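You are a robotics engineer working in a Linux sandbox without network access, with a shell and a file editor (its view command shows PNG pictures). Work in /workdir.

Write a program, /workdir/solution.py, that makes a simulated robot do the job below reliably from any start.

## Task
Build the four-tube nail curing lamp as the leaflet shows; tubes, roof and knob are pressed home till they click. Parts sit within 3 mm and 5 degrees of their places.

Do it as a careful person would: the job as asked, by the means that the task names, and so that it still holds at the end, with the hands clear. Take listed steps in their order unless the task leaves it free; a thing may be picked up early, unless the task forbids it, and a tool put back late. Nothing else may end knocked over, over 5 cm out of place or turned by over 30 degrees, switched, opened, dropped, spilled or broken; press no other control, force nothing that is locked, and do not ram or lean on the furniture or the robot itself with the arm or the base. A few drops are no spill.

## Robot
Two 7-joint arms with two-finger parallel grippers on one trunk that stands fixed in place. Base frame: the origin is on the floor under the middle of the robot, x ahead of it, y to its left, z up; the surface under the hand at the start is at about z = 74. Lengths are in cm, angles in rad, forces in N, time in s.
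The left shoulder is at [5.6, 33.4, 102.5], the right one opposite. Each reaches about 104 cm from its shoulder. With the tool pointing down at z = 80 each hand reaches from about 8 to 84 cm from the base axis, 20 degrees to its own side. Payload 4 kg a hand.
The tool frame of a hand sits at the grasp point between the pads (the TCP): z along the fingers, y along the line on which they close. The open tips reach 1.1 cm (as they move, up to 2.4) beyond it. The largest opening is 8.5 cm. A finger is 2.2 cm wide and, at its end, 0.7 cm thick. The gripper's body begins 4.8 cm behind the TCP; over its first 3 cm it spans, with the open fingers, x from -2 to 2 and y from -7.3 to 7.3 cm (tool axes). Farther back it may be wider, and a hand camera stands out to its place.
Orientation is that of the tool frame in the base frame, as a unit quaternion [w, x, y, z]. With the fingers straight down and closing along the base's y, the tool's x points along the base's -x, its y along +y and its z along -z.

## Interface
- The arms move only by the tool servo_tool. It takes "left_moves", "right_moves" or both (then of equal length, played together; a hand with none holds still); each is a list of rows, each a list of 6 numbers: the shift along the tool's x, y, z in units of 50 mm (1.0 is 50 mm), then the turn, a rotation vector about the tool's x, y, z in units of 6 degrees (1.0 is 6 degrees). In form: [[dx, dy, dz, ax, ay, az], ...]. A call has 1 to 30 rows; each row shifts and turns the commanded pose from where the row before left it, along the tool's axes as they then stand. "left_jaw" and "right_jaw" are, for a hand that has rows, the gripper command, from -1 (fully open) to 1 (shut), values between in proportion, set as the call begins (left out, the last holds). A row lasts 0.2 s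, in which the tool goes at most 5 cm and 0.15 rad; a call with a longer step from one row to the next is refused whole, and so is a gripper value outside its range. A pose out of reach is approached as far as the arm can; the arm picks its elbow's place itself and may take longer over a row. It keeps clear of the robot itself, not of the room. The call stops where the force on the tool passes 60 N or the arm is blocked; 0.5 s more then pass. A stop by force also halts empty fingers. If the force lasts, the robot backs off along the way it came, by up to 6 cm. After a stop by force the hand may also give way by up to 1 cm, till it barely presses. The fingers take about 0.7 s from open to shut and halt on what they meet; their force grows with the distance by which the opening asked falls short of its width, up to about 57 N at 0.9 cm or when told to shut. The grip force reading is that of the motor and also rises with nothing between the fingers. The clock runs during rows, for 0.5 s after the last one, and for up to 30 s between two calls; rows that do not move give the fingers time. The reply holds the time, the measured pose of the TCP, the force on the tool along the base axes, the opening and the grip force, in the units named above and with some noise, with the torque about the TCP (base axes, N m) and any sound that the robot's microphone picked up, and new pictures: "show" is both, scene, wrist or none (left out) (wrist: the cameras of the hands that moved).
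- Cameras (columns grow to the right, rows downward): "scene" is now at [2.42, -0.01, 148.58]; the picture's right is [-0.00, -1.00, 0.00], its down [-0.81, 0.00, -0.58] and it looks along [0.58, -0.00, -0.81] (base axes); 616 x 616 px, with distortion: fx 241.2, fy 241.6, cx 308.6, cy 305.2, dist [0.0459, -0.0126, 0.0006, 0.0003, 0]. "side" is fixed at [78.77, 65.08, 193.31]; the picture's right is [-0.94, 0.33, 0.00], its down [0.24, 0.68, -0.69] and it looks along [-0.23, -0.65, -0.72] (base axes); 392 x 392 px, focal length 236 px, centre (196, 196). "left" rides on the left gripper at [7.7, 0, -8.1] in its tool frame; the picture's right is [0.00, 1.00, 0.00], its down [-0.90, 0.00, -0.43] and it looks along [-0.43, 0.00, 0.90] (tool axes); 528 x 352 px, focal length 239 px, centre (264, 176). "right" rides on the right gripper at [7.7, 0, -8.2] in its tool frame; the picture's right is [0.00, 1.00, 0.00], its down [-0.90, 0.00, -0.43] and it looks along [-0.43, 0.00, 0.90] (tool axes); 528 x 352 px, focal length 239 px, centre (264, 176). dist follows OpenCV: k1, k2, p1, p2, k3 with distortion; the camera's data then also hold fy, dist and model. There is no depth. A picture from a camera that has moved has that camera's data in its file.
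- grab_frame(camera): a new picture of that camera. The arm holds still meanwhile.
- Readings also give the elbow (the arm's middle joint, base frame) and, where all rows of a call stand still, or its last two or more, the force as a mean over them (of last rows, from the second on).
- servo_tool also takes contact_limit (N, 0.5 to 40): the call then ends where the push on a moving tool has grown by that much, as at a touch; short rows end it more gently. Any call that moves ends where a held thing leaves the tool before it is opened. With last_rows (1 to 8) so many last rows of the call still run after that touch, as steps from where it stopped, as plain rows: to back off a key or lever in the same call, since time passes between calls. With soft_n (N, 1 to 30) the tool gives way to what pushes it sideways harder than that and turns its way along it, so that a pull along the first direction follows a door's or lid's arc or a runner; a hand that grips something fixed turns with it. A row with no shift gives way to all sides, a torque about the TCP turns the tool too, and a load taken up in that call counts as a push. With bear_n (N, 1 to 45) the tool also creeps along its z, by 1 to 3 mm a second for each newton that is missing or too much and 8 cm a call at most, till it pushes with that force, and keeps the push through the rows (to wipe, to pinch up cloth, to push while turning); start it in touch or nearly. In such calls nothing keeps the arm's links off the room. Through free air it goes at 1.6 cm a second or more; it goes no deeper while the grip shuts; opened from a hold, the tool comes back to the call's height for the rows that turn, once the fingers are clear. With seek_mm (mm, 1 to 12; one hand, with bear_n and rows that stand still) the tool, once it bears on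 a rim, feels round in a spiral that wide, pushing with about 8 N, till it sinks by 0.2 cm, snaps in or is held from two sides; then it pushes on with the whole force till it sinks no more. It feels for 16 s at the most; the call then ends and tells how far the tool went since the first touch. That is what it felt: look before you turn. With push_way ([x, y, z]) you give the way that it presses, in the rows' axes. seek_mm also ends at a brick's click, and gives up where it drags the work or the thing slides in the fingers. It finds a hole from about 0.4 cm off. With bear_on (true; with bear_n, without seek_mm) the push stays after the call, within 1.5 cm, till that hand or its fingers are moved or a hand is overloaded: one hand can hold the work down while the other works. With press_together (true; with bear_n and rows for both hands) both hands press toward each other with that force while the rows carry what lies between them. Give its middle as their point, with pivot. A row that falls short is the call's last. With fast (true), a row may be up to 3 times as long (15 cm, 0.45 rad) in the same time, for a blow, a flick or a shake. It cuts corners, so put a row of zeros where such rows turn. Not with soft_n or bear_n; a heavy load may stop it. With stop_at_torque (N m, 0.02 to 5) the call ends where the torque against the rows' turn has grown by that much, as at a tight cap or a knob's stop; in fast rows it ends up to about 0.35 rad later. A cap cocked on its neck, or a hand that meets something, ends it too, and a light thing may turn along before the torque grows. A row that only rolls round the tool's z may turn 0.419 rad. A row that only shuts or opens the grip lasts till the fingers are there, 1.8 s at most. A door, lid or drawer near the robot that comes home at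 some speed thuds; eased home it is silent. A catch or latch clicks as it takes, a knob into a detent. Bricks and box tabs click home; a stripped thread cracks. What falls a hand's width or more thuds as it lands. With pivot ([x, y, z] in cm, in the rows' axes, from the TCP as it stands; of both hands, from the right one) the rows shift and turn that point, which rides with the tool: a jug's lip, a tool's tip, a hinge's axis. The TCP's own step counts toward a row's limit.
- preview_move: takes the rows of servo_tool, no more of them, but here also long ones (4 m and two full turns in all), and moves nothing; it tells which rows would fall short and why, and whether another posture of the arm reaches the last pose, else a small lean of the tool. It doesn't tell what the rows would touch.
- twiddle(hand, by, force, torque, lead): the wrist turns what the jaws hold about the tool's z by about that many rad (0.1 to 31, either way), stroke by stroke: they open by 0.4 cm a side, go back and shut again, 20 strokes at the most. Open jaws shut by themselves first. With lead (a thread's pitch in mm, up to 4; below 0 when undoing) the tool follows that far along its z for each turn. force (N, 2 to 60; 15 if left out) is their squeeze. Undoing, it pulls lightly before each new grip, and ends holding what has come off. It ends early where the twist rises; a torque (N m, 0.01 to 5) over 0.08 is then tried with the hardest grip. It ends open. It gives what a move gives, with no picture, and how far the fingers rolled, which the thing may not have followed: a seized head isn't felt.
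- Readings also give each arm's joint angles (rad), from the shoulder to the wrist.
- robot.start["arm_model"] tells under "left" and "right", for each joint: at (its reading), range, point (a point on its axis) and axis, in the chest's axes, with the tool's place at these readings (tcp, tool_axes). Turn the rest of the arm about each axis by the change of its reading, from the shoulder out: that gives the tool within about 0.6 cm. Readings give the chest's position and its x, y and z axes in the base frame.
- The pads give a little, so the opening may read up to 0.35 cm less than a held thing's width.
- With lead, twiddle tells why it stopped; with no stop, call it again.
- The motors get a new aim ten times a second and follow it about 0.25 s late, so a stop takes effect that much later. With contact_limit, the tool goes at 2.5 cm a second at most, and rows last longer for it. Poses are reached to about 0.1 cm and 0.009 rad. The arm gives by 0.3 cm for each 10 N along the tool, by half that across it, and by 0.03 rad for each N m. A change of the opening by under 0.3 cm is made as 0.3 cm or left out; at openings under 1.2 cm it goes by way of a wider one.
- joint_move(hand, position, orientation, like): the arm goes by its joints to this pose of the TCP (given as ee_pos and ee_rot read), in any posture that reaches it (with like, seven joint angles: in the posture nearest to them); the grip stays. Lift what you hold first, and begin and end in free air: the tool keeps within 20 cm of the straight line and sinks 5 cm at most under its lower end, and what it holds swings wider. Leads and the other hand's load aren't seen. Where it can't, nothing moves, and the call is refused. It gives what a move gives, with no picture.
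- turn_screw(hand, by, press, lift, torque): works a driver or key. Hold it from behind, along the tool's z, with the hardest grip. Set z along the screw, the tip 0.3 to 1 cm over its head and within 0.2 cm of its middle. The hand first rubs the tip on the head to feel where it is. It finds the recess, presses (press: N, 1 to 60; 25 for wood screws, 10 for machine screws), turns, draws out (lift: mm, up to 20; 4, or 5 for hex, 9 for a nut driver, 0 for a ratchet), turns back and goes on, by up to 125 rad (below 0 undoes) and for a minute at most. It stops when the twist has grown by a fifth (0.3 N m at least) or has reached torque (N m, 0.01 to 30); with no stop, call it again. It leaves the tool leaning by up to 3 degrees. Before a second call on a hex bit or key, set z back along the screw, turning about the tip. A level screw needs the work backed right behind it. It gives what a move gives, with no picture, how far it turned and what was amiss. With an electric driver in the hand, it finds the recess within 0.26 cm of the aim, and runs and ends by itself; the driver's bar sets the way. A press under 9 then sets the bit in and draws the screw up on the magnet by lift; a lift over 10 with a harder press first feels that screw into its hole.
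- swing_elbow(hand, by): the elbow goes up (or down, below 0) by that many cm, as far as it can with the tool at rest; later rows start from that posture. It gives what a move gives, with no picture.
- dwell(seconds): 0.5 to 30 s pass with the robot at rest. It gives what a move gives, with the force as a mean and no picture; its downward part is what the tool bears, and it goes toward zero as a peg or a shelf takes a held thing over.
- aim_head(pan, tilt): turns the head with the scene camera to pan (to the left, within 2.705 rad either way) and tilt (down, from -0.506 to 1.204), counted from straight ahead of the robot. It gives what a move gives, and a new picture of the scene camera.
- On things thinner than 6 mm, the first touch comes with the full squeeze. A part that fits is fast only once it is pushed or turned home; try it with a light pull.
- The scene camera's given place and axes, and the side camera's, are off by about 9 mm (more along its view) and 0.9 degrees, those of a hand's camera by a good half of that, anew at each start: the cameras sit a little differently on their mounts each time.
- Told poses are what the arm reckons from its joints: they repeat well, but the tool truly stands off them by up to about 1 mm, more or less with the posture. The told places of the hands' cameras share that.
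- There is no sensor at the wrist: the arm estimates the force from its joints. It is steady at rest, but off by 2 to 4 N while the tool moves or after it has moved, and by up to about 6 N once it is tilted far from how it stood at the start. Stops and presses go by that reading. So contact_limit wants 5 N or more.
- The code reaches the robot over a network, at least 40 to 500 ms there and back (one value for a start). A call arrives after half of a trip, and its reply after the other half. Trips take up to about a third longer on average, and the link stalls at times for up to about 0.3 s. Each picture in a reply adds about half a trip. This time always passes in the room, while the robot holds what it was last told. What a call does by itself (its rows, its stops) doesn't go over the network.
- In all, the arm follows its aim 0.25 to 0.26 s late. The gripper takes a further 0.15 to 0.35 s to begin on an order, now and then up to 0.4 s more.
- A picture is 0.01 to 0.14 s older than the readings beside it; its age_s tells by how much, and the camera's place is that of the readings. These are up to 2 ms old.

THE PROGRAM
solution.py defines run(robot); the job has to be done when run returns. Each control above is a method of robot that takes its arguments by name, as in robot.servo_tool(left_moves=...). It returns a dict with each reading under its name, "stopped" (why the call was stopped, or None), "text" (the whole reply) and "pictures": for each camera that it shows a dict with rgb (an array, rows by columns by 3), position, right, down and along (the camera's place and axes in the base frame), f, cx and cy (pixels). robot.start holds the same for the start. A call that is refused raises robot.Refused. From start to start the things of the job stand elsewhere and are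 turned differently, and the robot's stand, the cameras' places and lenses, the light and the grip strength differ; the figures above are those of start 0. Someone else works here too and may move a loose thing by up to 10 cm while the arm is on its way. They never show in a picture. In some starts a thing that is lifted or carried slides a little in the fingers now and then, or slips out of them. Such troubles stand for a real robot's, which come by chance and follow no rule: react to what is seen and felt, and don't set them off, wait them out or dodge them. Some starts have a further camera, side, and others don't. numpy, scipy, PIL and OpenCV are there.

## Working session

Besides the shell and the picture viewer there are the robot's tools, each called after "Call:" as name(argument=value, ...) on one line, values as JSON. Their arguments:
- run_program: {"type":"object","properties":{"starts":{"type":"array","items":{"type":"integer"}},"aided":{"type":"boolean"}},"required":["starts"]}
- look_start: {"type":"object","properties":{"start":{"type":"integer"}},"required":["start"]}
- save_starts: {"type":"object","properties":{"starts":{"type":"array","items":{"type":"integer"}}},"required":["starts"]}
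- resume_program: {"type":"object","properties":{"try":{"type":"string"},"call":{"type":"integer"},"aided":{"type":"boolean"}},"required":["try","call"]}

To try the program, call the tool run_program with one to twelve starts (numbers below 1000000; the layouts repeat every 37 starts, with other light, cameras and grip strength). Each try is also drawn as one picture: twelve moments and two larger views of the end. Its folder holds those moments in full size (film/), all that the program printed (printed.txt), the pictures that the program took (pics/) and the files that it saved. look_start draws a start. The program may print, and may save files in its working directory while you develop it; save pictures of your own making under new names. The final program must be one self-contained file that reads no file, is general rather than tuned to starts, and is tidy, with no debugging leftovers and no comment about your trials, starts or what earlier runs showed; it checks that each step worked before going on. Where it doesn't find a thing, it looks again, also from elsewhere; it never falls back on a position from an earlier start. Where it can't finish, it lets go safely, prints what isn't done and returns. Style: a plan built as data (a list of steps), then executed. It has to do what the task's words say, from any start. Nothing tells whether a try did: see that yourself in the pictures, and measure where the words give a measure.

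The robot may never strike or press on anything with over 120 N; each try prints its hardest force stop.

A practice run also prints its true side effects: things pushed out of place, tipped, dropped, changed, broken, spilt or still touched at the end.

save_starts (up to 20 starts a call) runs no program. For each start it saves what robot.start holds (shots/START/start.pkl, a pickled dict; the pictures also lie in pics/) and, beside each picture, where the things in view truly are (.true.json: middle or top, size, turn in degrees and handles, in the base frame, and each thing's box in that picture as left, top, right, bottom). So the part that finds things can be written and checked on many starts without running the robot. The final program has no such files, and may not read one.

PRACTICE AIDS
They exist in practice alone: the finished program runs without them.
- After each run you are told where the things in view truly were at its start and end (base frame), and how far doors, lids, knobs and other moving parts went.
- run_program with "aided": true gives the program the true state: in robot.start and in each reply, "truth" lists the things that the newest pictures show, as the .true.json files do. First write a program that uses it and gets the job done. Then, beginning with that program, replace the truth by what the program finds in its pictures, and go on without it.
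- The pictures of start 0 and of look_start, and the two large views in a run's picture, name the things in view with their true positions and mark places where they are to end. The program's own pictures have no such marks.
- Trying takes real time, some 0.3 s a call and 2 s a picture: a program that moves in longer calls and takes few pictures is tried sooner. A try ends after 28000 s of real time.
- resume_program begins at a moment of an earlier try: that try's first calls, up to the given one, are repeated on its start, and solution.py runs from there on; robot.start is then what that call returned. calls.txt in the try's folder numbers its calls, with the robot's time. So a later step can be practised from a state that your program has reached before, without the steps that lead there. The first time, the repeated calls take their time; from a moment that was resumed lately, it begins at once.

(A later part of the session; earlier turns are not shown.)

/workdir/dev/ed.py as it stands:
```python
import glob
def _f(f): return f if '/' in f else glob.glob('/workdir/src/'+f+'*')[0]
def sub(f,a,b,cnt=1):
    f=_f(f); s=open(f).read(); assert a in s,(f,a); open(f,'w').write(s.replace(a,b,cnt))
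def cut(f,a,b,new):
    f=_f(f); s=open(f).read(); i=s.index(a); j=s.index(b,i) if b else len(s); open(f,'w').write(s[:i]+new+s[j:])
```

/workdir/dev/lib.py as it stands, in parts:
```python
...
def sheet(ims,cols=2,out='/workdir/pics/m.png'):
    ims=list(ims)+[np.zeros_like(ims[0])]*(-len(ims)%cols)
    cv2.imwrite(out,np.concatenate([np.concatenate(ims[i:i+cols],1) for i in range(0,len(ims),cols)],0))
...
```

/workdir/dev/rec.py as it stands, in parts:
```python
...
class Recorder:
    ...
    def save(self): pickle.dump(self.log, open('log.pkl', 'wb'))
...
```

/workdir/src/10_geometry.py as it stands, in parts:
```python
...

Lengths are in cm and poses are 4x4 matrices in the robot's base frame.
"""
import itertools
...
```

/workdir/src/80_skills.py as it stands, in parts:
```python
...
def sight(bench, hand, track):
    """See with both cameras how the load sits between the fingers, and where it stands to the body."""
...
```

```bash
cd /workdir; cat runs/052*/out.txt | grep -v "kept\|slid\|shifted" | cut -c1-170
```

```text
352 751.8 recognise knob sup 0.61 n45 ERR [ 0.05 -0.06 -0.06] 90.0 tilt 0.0/0
354 754.7 recognise knob sup 0.82 n45 ERR [ 0.06 -0.09 -0.06] 90.0 tilt 0.0/0
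354 754.7 part knob [ 73.41  12.44  74.74] h0.0 t0.0 ERR [ 0.06 -0.09 -0.06] 90.0 tilt 0.0/0
365 780.3   relate body sup 0.74 n486 ERR [ 0.01 -0.05 -0.05] -0.4
365 780.3   relate knob sup 0.71 n60 [ 0.01  0.00 -0.00][ 0.03 -0.03 -0.00] ERR [-0.05 -0.07 -0.06] 14.5 tilt 0.2/0
369 786.8   relate body sup 0.75 n433 ERR [ 0.01 -0.04 -0.05] -0.4
369 786.8   relate knob sup 0.69 n61 [ 0.00  0.00 -0.00][ 0.03 -0.02 -0.00] ERR [-0.00 -0.05 -0.05] 14.5 tilt 0.1/0
371 790.5 poke [ 0.00  0.00  0.00] [ 0.77  0.44  1.00] [ 1.56  1.84  3.60]  False 
373 792.4   relate body sup 0.74 n396 ERR [ 0.02 -0.04 -0.05] -0.4
373 792.4   relate knob sup 0.69 n59 [ 0.00  0.00 -0.00][ 0.02 -0.01 -0.00] ERR [-0.01 -0.04 -0.05] 14.5 tilt 0.1/0
374 810.2 seek [ 0.96  1.12  0.36]  False 
376 813.0 TROUBLE it does not find the shaft 
380 817.2   relate body sup 0.74 n481 ERR [ 0.01 -0.05 -0.05] -0.4
380 817.2   relate knob sup 0.69 n59 [-0.01 -0.01 -0.01][ 0.02 -0.01  0.00] ERR [-0.05 -0.26  0.05] 10.3 tilt 17.7/28
380 817.2 TROUBLE it has turned in the fingers 
387 840.0 TROUBLE it was put back 
401 895.8 recognise knob sup 0.71 n45 ERR [-0.01 -0.05 -0.06] 82.0 tilt 0.0/0
403 899.2 recognise knob sup 0.80 n45 ERR [-0.01 -0.07 -0.06] 82.0 tilt 0.0/0
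403 899.2 part knob [ 73.23  12.49  74.74] h0.0 t0.0 ERR [-0.00 -0.07 -0.06] 82.0 tilt 0.0/0
413 924.4   relate body sup 0.73 n483 ERR [ 0.06 -0.05 -0.05] -0.4
413 924.4   relate knob sup 0.75 n63 [-0.00 -0.01 -0.01][-0.01  0.00 -0.00] ERR [-0.01 -0.01 -0.04] 6.6 tilt 0.2/1
417 930.9   relate body sup 0.75 n434 ERR [ 0.03 -0.05 -0.05] -0.4
417 930.9   relate knob sup 0.65 n62 [ 0.00 -0.00 -0.00][-0.03  0.01 -0.00] ERR [ 0.02 -0.06 -0.08] 6.5 tilt 0.1/1
419 934.4 poke [ 0.00  0.00  0.00] [ 0.75  0.46  1.01] [ 1.23  2.83  4.20]  False 
421 936.5   relate body sup 0.73 n396 ERR [ 0.03 -0.05 -0.04] -0.3
421 936.5   relate knob sup 0.69 n60 [ 0.00 -0.00 -0.00][-0.02  0.01 -0.00] ERR [ 0.08 -0.01 -0.04] 6.6 tilt 0.2/1
422 951.1 seek [ 0.18  0.32  0.44] STOP it sank and bears again,  False 
423 953.2 press 20 [ 0.17  0.32  0.43] [-8.20  4.60 20.40] [-0.90 -2.10 -1.10] False 
424 955.3 press 28 [ 0.19  0.34  0.42] [-9.30  5.30 28.00] [-0.90 -2.10 -1.10] False 
425 958.0 press 36 [ 0.18  0.32  0.36] [-0.60  0.10  1.70] [-1.00 -2.60 -1.00] False 
426 960.2 press 45 [ 0.30  1.17  0.19] [-7.70 10.50 36.90] [-1.10 -2.60 -0.90] False 
428 965.3 press 53 [ 0.30  0.57 -0.02] [-6.50  4.70  7.30] [-0.90 -2.70 -1.20] False 
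431 970.5 pull True [-0.56  0.07  0.61][-0.01 -0.72  0.22] [ 0.70 -1.10 -1.30] 
433 973.7 TROUBLE it did not click 
437 977.9   relate body sup 0.70 n482 ERR [-0.07 -0.02 -0.05] -0.2
437 977.9   relate knob sup 0.65 n56 [-0.01 -0.01  0.14][ 0.02 -0.01  0.01] ERR [-0.03 -0.21 -0.15] 7.4 tilt 18.1/16
437 977.9 TROUBLE it has turned in the fingers 
444 1003.0 TROUBLE it was put back 
458 1052.6 recognise knob sup 0.73 n44 ERR [ 0.00 -0.01 -0.06] 80.0 tilt 0.0/0
460 1055.4 recognise knob sup 0.77 n46 ERR [ 0.08 -0.14 -0.06] 80.0 tilt 0.0/0
460 1055.4 part knob [ 73.08  12.40  74.74] h-0.0 t0.0 ERR [ 0.08 -0.14 -0.06] 80.0 tilt 0.0/0
469 1072.4   relate body sup 0.68 n471 ERR [ 0.09  0.01 -0.05] 0.1
469 1072.4   relate knob sup 0.69 n61 [ 0.00  0.01 -0.00][ 0.06 -0.03  0.00] ERR [-0.02 -0.10 -0.09] 4.1 tilt 0.1/0
473 1078.1   relate body sup 0.75 n432 ERR [ 0.03 -0.05 -0.05] 0.1
473 1078.1   relate knob sup 0.67 n59 [ 0.01  0.01 -0.00][ 0.03 -0.02 -0.00] ERR [-0.05 -0.05 -0.11] 4.1 tilt 0.1/0
475 1081.7 poke [ 0.00  0.00  0.00] [ 0.72  0.40  0.97] [ 1.19  0.62  2.80]  False 
477 1083.7   relate body sup 0.75 n399 ERR [-0.01 -0.05 -0.04] 0.2
477 1083.7   relate knob sup 0.64 n57 [ 0.01  0.00 -0.00][ 0.02 -0.01 -0.00] ERR [-0.01 -0.11 -0.08] 4.1 tilt 0.2/0
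478 1099.4 seek [ 0.04  0.14  0.07] STOP it sank and bears again,  False 
479 1101.6 press 20 [ 0.09  0.18 -0.05] [-9.20  9.00 18.40] [-0.80 -2.30 -0.90] False 
480 1103.8 press 28 [ 0.07  0.13 -0.09] [-8.80  5.40 28.00] [-0.70 -2.30 -1.00] True 
485 1111.3 ===== check the walls under the roof 
491 1130.9 lean -0.5 0.92 
497 1145.3 lean -0.0 0.85 
498 1148.5 ===== [] 
```

```bash
cd /workdir; python - <<'EOF'
exec(open('/workdir/dev/ed.py').read())
sub('10','''Lengths are in cm and poses are 4x4 matrices in the robot's base frame.
''','''PLAN, at the end of the file, lists the steps in the leaflet's order. Each part is found with the hands' cameras,
measured against the lamp while it is held, put in by feel, and checked by its click or by sight.

Lengths are in cm and poses are 4x4 matrices in the robot's base frame.
''',1)
EOF
python dev/final.py; cp solution.py dev/clean_053.py; cat src/48_calibrate.py; grep -n "open(\|pickle\|truth\|_S\[\|print(" solution.py; grep -n "#" solution.py | grep -v "# -----" | cut -c1-170
```

```text
1938 lines; longest 120 False


# ---------------------------------------------------------------- calibrating the hands' cameras

def balance_white(hand, view):
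    """Take the flanks of the open fingers to be grey."""
    flanks = np.array(list(itertools.product([1.1], (-4.75, -4.6, -4.45, 4.45, 4.6, 4.75), np.arange(-2.3, 0.3, 0.1))))
    grey = view.colours(view.pixels(apply(inverse(hand.mount), flanks))[None])[0].mean(axis=0)
    hand.balance = hand.balance * grey.mean() / grey


def calibrate_on_fingers(hand, view):
    """Shift the camera on its mount until the open fingers show where they should."""
    hand.mount = hand.told_mount
    point, _, across, _, _ = visible_outline(SHAPES["fingers"], view.tool, view, ())
    light = np.log(cv2.GaussianBlur(view.exact[..., 1], (0, 0), 1.5) + 12)
    side, along = np.arange(-1.8, 1.81, 0.12), np.arange(-3, 3.01, 0.25)
    shifts = np.stack(np.meshgrid(side, side, along), axis=-1).reshape(-1, 1, 3)
    outer, inner = (sampled(light, view.pixels(apply(inverse(hand.mount), point + by * across) - shifts))
                    for by in (0.13, -0.13))
    hand.mount = hand.mount @ shift(*shifts[np.argmax(np.clip(outer - inner, -0.3, 0.6).mean(axis=1)), 0])
    fingers = fit(Target(SHAPES["fingers"], view.tool, leeway(0.3, 0.3, 0.3, 0.3, 0.3, 0.3)), [view], 3)
    hand.mount = inverse(fingers.pose) @ view.camera
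    return fingers.support


def calibrate_on_body(hand, views, body):
    """Adjust the camera's mount and the body's pose together; returns the pose and the worst view's support."""
    sigma = np.r_[leeway(3, 3, 3, 0.05, 0.05, 10), leeway(1, 1, 1, 0.6, 0.6, 0.6)]
    level = levelled(body)
    for spread in np.r_[7, 7, narrowing(6)]:
        parts = [edge_equations(SHAPES["body"], body, view, (), spread) for view in views]
        offsets, rows = [part[0] for part in parts], [np.c_[part[1], part[2]] for part in parts]
        for view in views:
            offset, _, by_camera, _ = edge_equations(SHAPES["fingers"], view.tool, view, (), min(spread, 3))
            offsets.append(offset)
            rows.append(np.c_[0 * by_camera, by_camera])
        J, offset = np.concatenate(rows), np.concatenate(offsets)
        strayed = np.r_[difference(level, body), difference(hand.told_mount, hand.mount)]
        step = np.linalg.solve(J.T @ J + np.diag(sigma ** -2), J.T @ offset - strayed / sigma ** 2)
        body, hand.mount = body @ nudge(step[:6]), hand.mount @ nudge(step[6:])
    return body, min(part[3].mean() if len(part[3]) else 0 for part in parts)
1913:            print(f"{step.name}: {mishap}")
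1922:        print(f"withdrawing: {mishap}")
1938:    print("Not done: " + "; ".join(step.name for step in bench.to_do) if bench.to_do else "The lamp is built.")
98:GIVE = 0.055  # cm by which an arm yields to each newton
227:        self.aim = self.tool  # the commanded pose, from which the next rows count
313:        # The aim now lies beyond the tool by as much as the arm gives.
357:# The body's frame lies under the middle of its base plate, y towards the socket housing.
358:# Every part's frame is parallel to it once the part is in its place.
362:SOCKETS = [(-8.1, 5.2), (8.1, 5.2), (-2.7, 7.2), (2.7, 7.2)]  # x and z, the low ones first
364:WALL_PLAY = 0.61  # an opening of the fingers that sets a wall upright without holding it
366:# Opposite corners of each part's bounding box.
390:    twist: float = 0.0  # degrees by which the jaws may stand askew while they take the part
417:# Turns about the upright that leave a part looking the same.
420:# From above its place a part comes down to this point (body frame, from its place) and then goes straight in.
426:# An edge runs from a to b between two faces. Its cue names what sets the inner side apart.
553:# Outline of a fully open finger as the hand's camera sees it, in the tool frame.
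701:    support: float  # share of the expected edge points that were found
705:PIXEL_NOISE = 1.2  # generous, as the errors along one edge go together
941:    spin: np.ndarray  # which of its like ways round the part goes in
1057:TRAVEL_LEVEL = 13.0  # over the table; clears the finished lamp
1104:        gaps[0][:, 0] = gaps[-1][:, 0] = np.inf  # straight up from the work, and straight down to it
1172:WORK_AREA = (60, 0), (28, 58)  # middle and half size
1174:# Height of a loose part's frame over the table, and how far its pose may stray from a first guess.
1179:CREDIBLE = {"pan": 0.35, "tube": 0.5, "wall": 0.48, "roof": 0.5, "knob": 0.2}  # colour score times edge support
1199:        self.misses = []  # tool pose and pictures of each failed try to take the present part
1220:            if step.kind:  # parts that sit fast serve as landmarks; the others only hide what is behind them
1331:    kind: str = None  # of the part that it takes
1332:    seat: np.ndarray = None  # where that part goes, in the body's frame
1333:    rests_on: int = 0  # so many of the steps before it are checked again where it goes wrong
1340:    held: np.ndarray  # the part in the tool's frame
1341:    source: np.ndarray  # where it lay
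1342:    offers: int = 0  # how often it has been offered to its place
1384:    # The jaws centre the part and square it up; only a shift along the pads and a turn between them remain.
1464:    turn_shows = kind != "knob"  # a knob is too stubby for a small turn to be measured
1554:# Sideways offsets at which a part is offered to its opening, the likeliest first.
1558:# Heights over its place at which a part meets the rim of its opening, and from which on it is inside.
1688:SITS_WITHIN = {"pan": (0.55, 0.6, 0.5), "wall": (0.9, 0.55, 0.6)}  # at any corner, along the body's axes
1728:# How often a part is offered to its place before it is put back. A roof that catches may have tipped a wall.
1899:MISHAPS = Trouble, ValueError, cv2.error  # the last two come of pictures that show nothing to measure
```

```bash
cd /workdir && cmp solution.py dev/clean_053.py && wc -l solution.py && cat dev/check.py
```

```text
1938 solution.py
import sys,numpy as np
from scipy.optimize import least_squares
SE={'p':[(0,-1.7,75.9)],'w':[(-11.2,-2.6,78.9),(11.2,-2.6,78.9)],'t':[(x,-1.55,z) for x,z in((-8.1,79.2),(8.1,79.2),(-2.7,81.2),(2.7,81.2))],'r':[(0,-2.1,83.4)],'k':[(7,7.75,84.0)]}
for line in sys.stdin:
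    if not line.strip(): continue
    name,*items=line.split(';'); items=[(i.split()[0],*map(float,i.split()[1:])) for i in items]
    _,bx,by,bz,ba=items[0]
    def errs(a):
        c,s=np.cos(np.radians(a)),np.sin(np.radians(a)); out=[]
        for k,x,y,z,t in items[1:]:
            p=np.array([c*(x-bx)+s*(y-by),-s*(x-bx)+c*(y-by),z]); out.append((k,min((p-q for q in SE[k]),key=np.linalg.norm),t))
        return out
    # the body's turn is printed to a whole degree: refine it within that rounding on the clicked parts
    a=min(np.linspace(ba-.5,ba+.5,21),key=lambda a:sum(e@e for k,e,_ in errs(a) if k in 'tk'))
    E=errs(a); ang=[abs((t-ba+45)%90-45) for k,_,t in E if k!='k']
    print(name,'n=%d'%len(E),'worst %.2f cm'%max(np.linalg.norm(e) for _,e,_ in E),'turn %d'%max(ang),' '.join('%s%.2f'%(k,np.linalg.norm(e)) for k,e,_ in E))
```

Call:
run_program(starts=[1018,1021,1024,1027,1030,1033])

```text
start 1018: the program ran to its end; ended at 883 s after 398 calls; force stops 0; side effects: none; picture: runs/053_start1018/film.png
truly, at the start (base frame, cm): tube lamp body middle [55.6, 6.0, 79.1], turned 176.0 degrees; mirror pan middle [50.2, -21.5, 76.3], turned -85.0 degrees; mirror side wall middle [71.6, 40.3, 78.6], turned -91.0 degrees; mirror side wall middle [76.6, 40.2, 78.6], turned -91.0 degrees; plug-in lamp tube middle [59.4, 46.5, 75.8], turned -91.0 degrees; plug-in lamp tube middle [59.3, 41.0, 75.8], turned -91.0 degrees; plug-in lamp tube middle [59.2, 35.5, 75.8], turned -91.0 degrees; plug-in lamp tube middle [59.1, 30.0, 75.8], turned -91.0 degrees; lamp roof middle [69.0, -24.3, 76.2], turned -91.0 degrees; timer knob middle [73.8, 26.8, 75.6], turned -91.0 degrees; lamp tube board middle [64.0, 35.9, 75.2], turned -91.0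 degrees
truly, at the end (base frame, cm): tube lamp body middle [56.2, 5.4, 79.1], turned 173.0 degrees; mirror pan middle [56.3, 7.1, 75.9], turned 173.0 degrees; mirror side wall middle [67.6, 6.5, 78.9], turned -97.0 degrees; mirror side wall middle [45.4, 9.3, 78.9], turned -97.0 degrees; plug-in lamp tube middle [64.4, 5.9, 79.2], turned 173.0 degrees; plug-in lamp tube middle [48.4, 7.9, 79.2], turned 173.0 degrees; plug-in lamp tube middle [59.1, 6.6, 81.2], turned 173.0 degrees; plug-in lamp tube middle [53.7, 7.3, 81.2], turned 173.0 degrees; lamp roof middle [56.5, 7.4, 83.4], turned -7.0 degrees; timer knob middle [48.3, -1.5, 84.0], turned -128.0 degrees; purple towel middle [63.4, -51.7, 76.2], its own corners [[63.4, -44.2, 74.3], [51.9, -53.8, 74.9], [73.4, -58.3, 74.3], [60.9, -44.5, 79.7]], 29% lying open; lamp tube board middle [64.0, 35.9, 75.2], turned -91.0 degrees; lamp cover board middle [61.8, -24.2, 74.7], turned -91.0 degrees
The lamp is built.

start 1021: the program ran to its end; ended at 1037 s after 445 calls; force stops 0; side effects: none; picture: runs/053_start1021/film.png
truly, at the start (base frame, cm): tube lamp body middle [50.0, -8.0, 79.1], turned -90.0 degrees; mirror pan middle [39.3, -40.5, 76.3], turned -124.0 degrees; mirror side wall middle [61.0, 26.0, 78.6], turned -90.0 degrees; mirror side wall middle [66.0, 26.0, 78.6], turned -90.0 degrees; plug-in lamp tube middle [48.7, 32.0, 75.8], turned -90.0 degrees; plug-in lamp tube middle [48.7, 26.5, 75.8], turned -90.0 degrees; plug-in lamp tube middle [48.7, 21.0, 75.8], turned -90.0 degrees; plug-in lamp tube middle [48.7, 15.5, 75.8], turned -90.0 degrees; lamp roof middle [58.5, -36.6, 76.2], turned -87.0 degrees; timer knob middle [63.5, 12.5, 75.6], turned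 -90.0 degrees; lamp cover board middle [51.3, -36.9, 74.7], turned -87.0 degrees; lamp tube board middle [53.5, 21.5, 75.2], turned -90.0 degrees; tube lamp leaflet middle [84.7, -9.7, 87.3], turned -87.0 degrees
truly, at the end (base frame, cm): tube lamp body middle [50.2, -8.5, 79.1], turned -92.0 degrees; mirror pan middle [48.5, -8.4, 75.9], turned -92.0 degrees; mirror side wall middle [47.3, -19.6, 78.9], turned 178.0 degrees; mirror side wall middle [47.9, 2.9, 78.9], turned 178.0 degrees; plug-in lamp tube middle [48.9, -0.3, 79.2], turned -92.0 degrees; plug-in lamp tube middle [48.4, -16.5, 79.2], turned -92.0 degrees; plug-in lamp tube middle [48.7, -5.7, 81.2], turned -92.0 degrees; plug-in lamp tube middle [48.5, -11.1, 81.2], turned -92.0 degrees; lamp roof middle [48.1, -8.4, 83.4], turned -92.0 degrees; timer knob middle [57.8, -15.7, 84.0], turned -105.0 degrees; lamp cover board middle [51.3, -36.9, 74.7], turned -87.0 degrees; purple towel middle [53.4, -66.7, 76.2], its own corners [[53.4, -59.2, 74.3], [41.9, -68.8, 74.9], [63.4, -73.3, 74.3], [50.9, -59.5, 79.7]], 29% lying open; lamp tube board middle [53.5, 21.5, 75.2], turned -90.0 degrees
stand in the right wall: it slipped out of the fingers
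press on the roof: it slipped out of the fingers
press on the roof: it is not where it was seen
The lamp is built.

start 1024: the program ran to its end; ended at 956 s after 422 calls; force stops 0; side effects: none; picture: runs/053_start1024/film.png
truly, at the start (base frame, cm): tube lamp body middle [56.7, -12.6, 79.1], turned 92.0 degrees; mirror pan middle [51.1, -39.3, 76.2], turned 101.0 degrees; mirror side wall middle [71.0, 21.0, 78.6], turned -90.0 degrees; mirror side wall middle [76.0, 21.0, 78.6], turned -90.0 degrees; plug-in lamp tube middle [58.7, 27.0, 75.8], turned -90.0 degrees; plug-in lamp tube middle [58.7, 21.5, 75.8], turned -90.0 degrees; plug-in lamp tube middle [58.7, 16.0, 75.8], turned -90.0 degrees; plug-in lamp tube middle [58.7, 10.5, 75.8], turned -90.0 degrees; lamp roof middle [68.8, -44.3, 76.2], turned -91.0 degrees; timer knob middle [73.5, 7.5, 75.6], turned -90.0 degrees; lamp tube board middle [63.5, 16.5, 75.2], turned -90.0 degrees; lamp cover board middle [61.6, -44.2, 74.7], turned -91.0 degrees
truly, at the end (base frame, cm): tube lamp body middle [55.8, -12.9, 79.1], turned 92.0 degrees; mirror pan middle [57.5, -12.9, 75.9], turned 92.0 degrees; mirror side wall middle [58.8, -24.0, 78.9], turned 3.0 degrees; mirror side wall middle [57.9, -1.7, 78.9], turned 3.0 degrees; plug-in lamp tube middle [57.2, -10.2, 81.2], turned 92.0 degrees; plug-in lamp tube middle [57.5, -15.6, 81.2], turned 92.0 degrees; plug-in lamp tube middle [57.7, -21.0, 79.2], turned 92.0 degrees; lamp roof middle [57.9, -12.8, 83.4], turned -88.0 degrees; timer knob middle [47.7, -6.3, 84.0], turned -123.0 degrees; lamp cover board middle [61.6, -44.2, 74.7], turned -91.0 degrees
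press on the timer knob: it is not where it was seen
The lamp is built.

start 1027: the program ran to its end; ended at 931 s after 401 calls; force stops 0; side effects: none; picture: runs/053_start1027/film.png
truly, at the start (base frame, cm): tube lamp body middle [56.5, -0.7, 79.1], turned -179.0 degrees; mirror pan middle [51.2, -26.4, 76.3], turned 122.0 degrees; mirror side wall middle [71.0, 36.0, 78.6], turned -90.0 degrees; mirror side wall middle [76.0, 36.0, 78.6], turned -90.0 degrees; plug-in lamp tube middle [58.7, 42.0, 75.8], turned -90.0 degrees; plug-in lamp tube middle [58.7, 36.5, 75.8], turned -90.0 degrees; plug-in lamp tube middle [58.7, 31.0, 75.8], turned -90.0 degrees; plug-in lamp tube middle [58.7, 25.5, 75.8], turned -90.0 degrees; lamp roof middle [70.5, -27.7, 76.2], turned -93.0 degrees; timer knob middle [73.5, 22.5, 75.6], turned -90.0 degrees; lamp tube board middle [63.5, 31.5, 75.2], turned -90.0 degrees
truly, at the end (base frame, cm): tube lamp body middle [56.8, -0.6, 79.1], turned 180.0 degrees; mirror pan middle [56.8, 1.1, 75.9], turned 180.0 degrees; mirror side wall middle [68.0, 2.0, 78.9], turned -90.0 degrees; mirror side wall middle [45.6, 2.0, 78.9], turned -90.0 degrees; plug-in lamp tube middle [64.9, 1.0, 79.2], turned 180.0 degrees; plug-in lamp tube middle [48.7, 1.0, 79.2], turned 180.0 degrees; plug-in lamp tube middle [59.5, 1.0, 81.2], turned 180.0 degrees; plug-in lamp tube middle [54.1, 1.0, 81.2], turned 180.0 degrees; lamp roof middle [56.8, 1.5, 83.4], turned 0.0 degrees; timer knob middle [49.8, -8.4, 84.0], turned -136.0 degrees; purple towel middle [63.4, -56.7, 76.2], its own corners [[63.4, -49.2, 74.3], [51.9, -58.8, 74.9], [73.4, -63.3, 74.3], [60.9, -49.5, 79.7]], 29% lying open; lamp tube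 board middle [63.5, 31.5, 75.2], turned -90.0 degrees; lamp cover board middle [63.3, -27.4, 74.7], turned -93.0 degrees
The lamp is built.

start 1030: the program ran to its end; ended at 882 s after 398 calls; force stops 0; side effects: none; picture: runs/053_start1030/film.png
truly, at the start (base frame, cm): tube lamp body middle [49.1, -9.6, 79.1], turned 86.0 degrees; mirror pan middle [48.0, -35.4, 76.3], turned 87.0 degrees; mirror side wall middle [66.0, 26.0, 78.6], turned -90.0 degrees; mirror side wall middle [71.0, 26.0, 78.6], turned -90.0 degrees; plug-in lamp tube middle [53.7, 32.0, 75.8], turned -90.0 degrees; plug-in lamp tube middle [53.7, 26.5, 75.8], turned -90.0 degrees; plug-in lamp tube middle [53.7, 21.0, 75.8], turned -90.0 degrees; plug-in lamp tube middle [53.7, 15.5, 75.8], turned -90.0 degrees; lamp roof middle [65.7, -37.5, 76.2], turned -90.0 degrees; timer knob middle [68.5, 12.5, 75.6], turned -90.0 degrees; lamp tube board middle [58.5, 21.5, 75.2], turned -90.0 degrees
truly, at the end (base frame, cm): tube lamp body middle [48.3, -9.0, 79.1], turned 89.0 degrees; mirror pan middle [50.0, -9.2, 75.9], turned 89.0 degrees; mirror side wall middle [50.7, -20.3, 78.9], turned 179.0 degrees; mirror side wall middle [51.1, 2.1, 78.9], turned 179.0 degrees; plug-in lamp tube middle [50.0, -1.0, 79.2], turned 89.0 degrees; plug-in lamp tube middle [49.8, -11.8, 81.2], turned 89.0 degrees; plug-in lamp tube middle [49.9, -6.4, 81.2], turned 89.0 degrees; plug-in lamp tube middle [49.7, -17.2, 79.2], turned 89.0 degrees; lamp roof middle [50.4, -9.1, 83.4], turned -91.0 degrees; timer knob middle [40.6, -1.9, 84.0], turned -132.0 degrees; lamp cover board middle [58.5, -37.5, 74.7], turned -90.0 degrees; purple towel middle [58.4,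 -66.7, 76.2], its own corners [[58.4, -59.2, 74.3], [46.9, -68.8, 74.9], [68.4, -73.3, 74.3], [55.9, -59.5, 79.7]], 29% lying open; lamp tube board middle [58.5, 21.5, 75.2], turned -90.0 degrees
The lamp is built.

start 1033: the program ran to its end; ended at 869 s after 429 calls; force stops 0; side effects: none; picture: runs/053_start1033/film.png
truly, at the start (base frame, cm): tube lamp body middle [55.0, 2.0, 79.1], turned -90.0 degrees; mirror pan middle [42.8, -28.5, 76.3], turned -119.0 degrees; mirror side wall middle [66.4, 35.4, 78.6], turned -90.0 degrees; mirror side wall middle [71.4, 35.4, 78.6], turned -90.0 degrees; plug-in lamp tube middle [54.2, 41.5, 75.8], turned -90.0 degrees; plug-in lamp tube middle [54.1, 36.0, 75.8], turned -90.0 degrees; plug-in lamp tube middle [54.1, 30.5, 75.8], turned -90.0 degrees; plug-in lamp tube middle [54.0, 25.0, 75.8], turned -90.0 degrees; lamp roof middle [63.1, -28.9, 76.2], turned -98.0 degrees; timer knob middle [68.8, 21.9, 75.6], turned -90.0 degrees; lamp tube board middle [58.8, 30.9, 75.2], turned -90.0 degrees; lamp cover board middle [56.0, -27.9, 74.7], turned -98.0 degrees
truly, at the end (base frame, cm): tube lamp body middle [55.0, 1.4, 79.1], turned -91.0 degrees; mirror pan middle [53.4, 1.4, 75.9], turned -91.0 degrees; mirror side wall middle [52.7, 12.7, 78.9], turned 179.0 degrees; mirror side wall middle [52.2, -9.8, 78.9], turned 179.0 degrees; plug-in lamp tube middle [53.7, 9.5, 79.2], turned -91.0 degrees; plug-in lamp tube middle [53.3, -6.7, 79.2], turned -91.0 degrees; plug-in lamp tube middle [53.5, 4.1, 81.2], turned -91.0 degrees; plug-in lamp tube middle [53.4, -1.3, 81.2], turned -91.0 degrees; lamp roof middle [53.0, 1.4, 83.4], turned -91.0 degrees; timer knob middle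 [62.7, -5.8, 84.0], turned -105.0 degrees; purple towel middle [58.4, -56.7, 76.2], its own corners [[58.4, -49.2, 74.3], [46.9, -58.8, 74.9], [68.4, -63.3, 74.3], [55.9, -49.5, 79.7]], 29% lying open; lamp cover board middle [56.0, -27.9, 74.7], turned -98.0 degrees; lamp tube board middle [58.8, 30.9, 75.2], turned -90.0 degrees
press on the timer knob: it is not where it was seen
The lamp is built.
```

```bash
cd /workdir && python dev/check.py <<'E'
1018;b 56.2 5.4 79.1 173;p 56.3 7.1 75.9 173;w 67.6 6.5 78.9 -97;w 45.4 9.3 78.9 -97;t 64.4 5.9 79.2 173;t 48.4 7.9 79.2 173;t 59.1 6.6 81.2 173;t 53.7 7.3 81.2 173;r 56.5 7.4 83.4 -7;k 48.3 -1.5 84.0 0
1021;b 50.2 -8.5 79.1 -92;p 48.5 -8.4 75.9 -92;w 47.3 -19.6 78.9 178;w 47.9 2.9 78.9 178;t 48.9 -0.3 79.2 -92;t 48.4 -16.5 79.2 -92;t 48.7 -5.7 81.2 -92;t 48.5 -11.1 81.2 -92;r 48.1 -8.4 83.4 -92;k 57.8 -15.7 84.0 0
1024;b 55.8 -12.9 79.1 92;p 57.5 -12.9 75.9 92;w 58.8 -24.0 78.9 3;w 57.9 -1.7 78.9 3;t 57.2 -10.2 81.2 92;t 57.5 -15.6 81.2 92;t 57.7 -21.0 79.2 92;r 57.9 -12.8 83.4 -88;k 47.7 -6.3 84.0 0
1027;b 56.8 -0.6 79.1 180;p 56.8 1.1 75.9 180;w 68.0 2.0 78.9 -90;w 45.6 2.0 78.9 -90;t 64.9 1.0 79.2 180;t 48.7 1.0 79.2 180;t 59.5 1.0 81.2 180;t 54.1 1.0 81.2 180;r 56.8 1.5 83.4 0;k 49.8 -8.4 84.0 0
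1030;b 48.3 -9.0 79.1 89;p 50.0 -9.2 75.9 89;w 50.7 -20.3 78.9 179;w 51.1 2.1 78.9 179;t 50.0 -1.0 79.2 89;t 49.8 -11.8 81.2 89;t 49.9 -6.4 81.2 89;t 49.7 -17.2 79.2 89;r 50.4 -9.1 83.4 -91;k 40.6 -1.9 84.0 0
1033;b 55.0 1.4 79.1 -91;p 53.4 1.4 75.9 -91;w 52.7 12.7 78.9 179;w 52.2 -9.8 78.9 179;t 53.7 9.5 79.2 -91;t 53.3 -6.7 79.2 -91;t 53.5 4.1 81.2 -91;t 53.4 -1.3 81.2 -91;r 53.0 1.4 83.4 -91;k 62.7 -5.8 84.0 0
E
ls runs/053_start1024 runs/053_start1024/film; ls runs/053_start1024/pics | tail -20; cat runs/053_start1024/printed.txt; grep -i -c click runs/053_start1024/calls.txt; head -5 runs/053_start1024/calls.txt
```

```text
1018 n=9 worst 0.12 cm turn 0 p0.11 w0.12 w0.05 t0.06 t0.06 t0.03 t0.03 r0.10 k0.06
1021 n=9 worst 0.13 cm turn 0 p0.05 w0.04 w0.13 t0.06 t0.05 t0.06 t0.09 r0.04 k0.07
1024 n=8 worst 0.10 cm turn 1 p0.07 w0.09 w0.10 t0.07 t0.08 t0.08 r0.01 k0.08
1027 n=9 worst 0.06 cm turn 0 p0.00 w0.02 w0.02 t0.04 t0.06 t0.05 t0.05 r0.00 k0.04
1030 n=9 worst 0.17 cm turn 0 p0.17 w0.06 w0.06 t0.07 t0.07 t0.07 t0.08 r0.07 k0.07
1033 n=9 worst 0.11 cm turn 0 p0.11 w0.09 w0.06 t0.09 t0.03 t0.03 t0.03 r0.11 k0.10
runs/053_start1024:
calls.txt
film
film.png
pics
printed.txt
solution.py

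runs/053_start1024/film:
00_0s.png
01_41s.png
02_65s.png
03_102s.png
04_156s.png
05_232s.png
06_295s.png
07_412s.png
08_568s.png
09_737s.png
10_819s.png
11_956s.png
444_left.json
444_left.png
445_right.json
445_right.png
448_left.json
448_left.png
449_right.json
449_right.png
452_left.json
452_left.png
453_right.json
453_right.png
465_right.json
465_right.png
467_right.json
467_right.png
471_right.json
471_right.png
473_right.json
473_right.png
press on the timer knob: it is not where it was seen
The lamp is built.
0
1 1.7 s joint_move
2 2.6 s servo_tool
3 5.5 s joint_move
4 6.5 s servo_tool
5 9.7 s joint_move
```

View /workdir/runs/053_start1024/film.png

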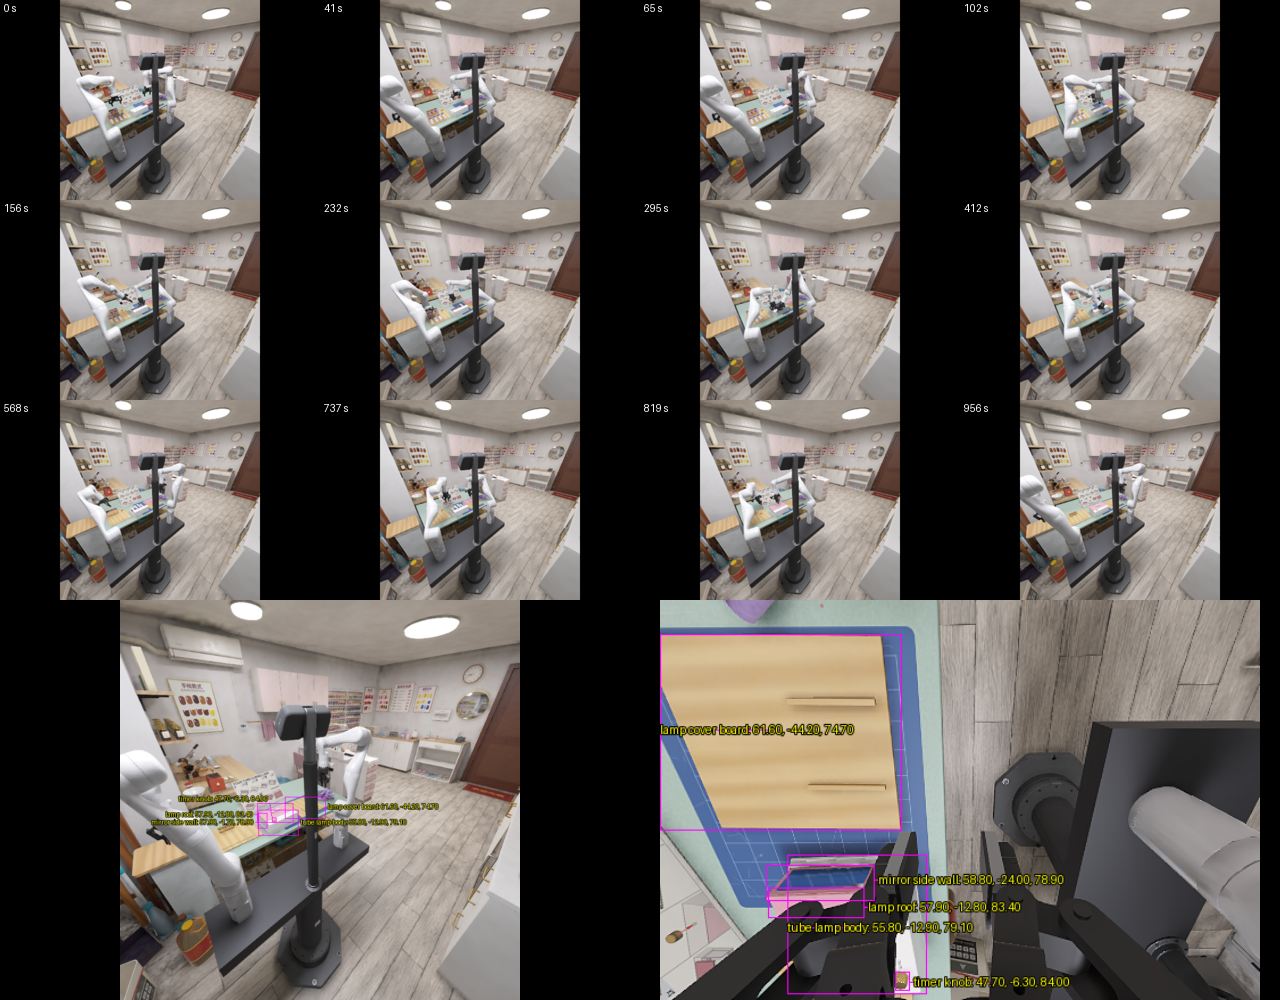

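```bash
cd /workdir && python - <<'E'
import glob,json,os
from PIL import Image, ImageDraw
fs=sorted(glob.glob('runs/053_start1024/pics/*.png'))
print(len(fs))
sel=fs[-48:]
W,H=264,176
im=Image.new('RGB',(W*6,H*8))
for i,f in enumerate(sel):
    p=Image.open(f).convert('RGB').resize((W,H)); ImageDraw.Draw(p).text((3,3),os.path.basename(f),fill=(255,255,0))
    im.paste(p,(i%6*W,i//6*H))
im.save('/tmp/sheet.png')
E
```

```text
94
```

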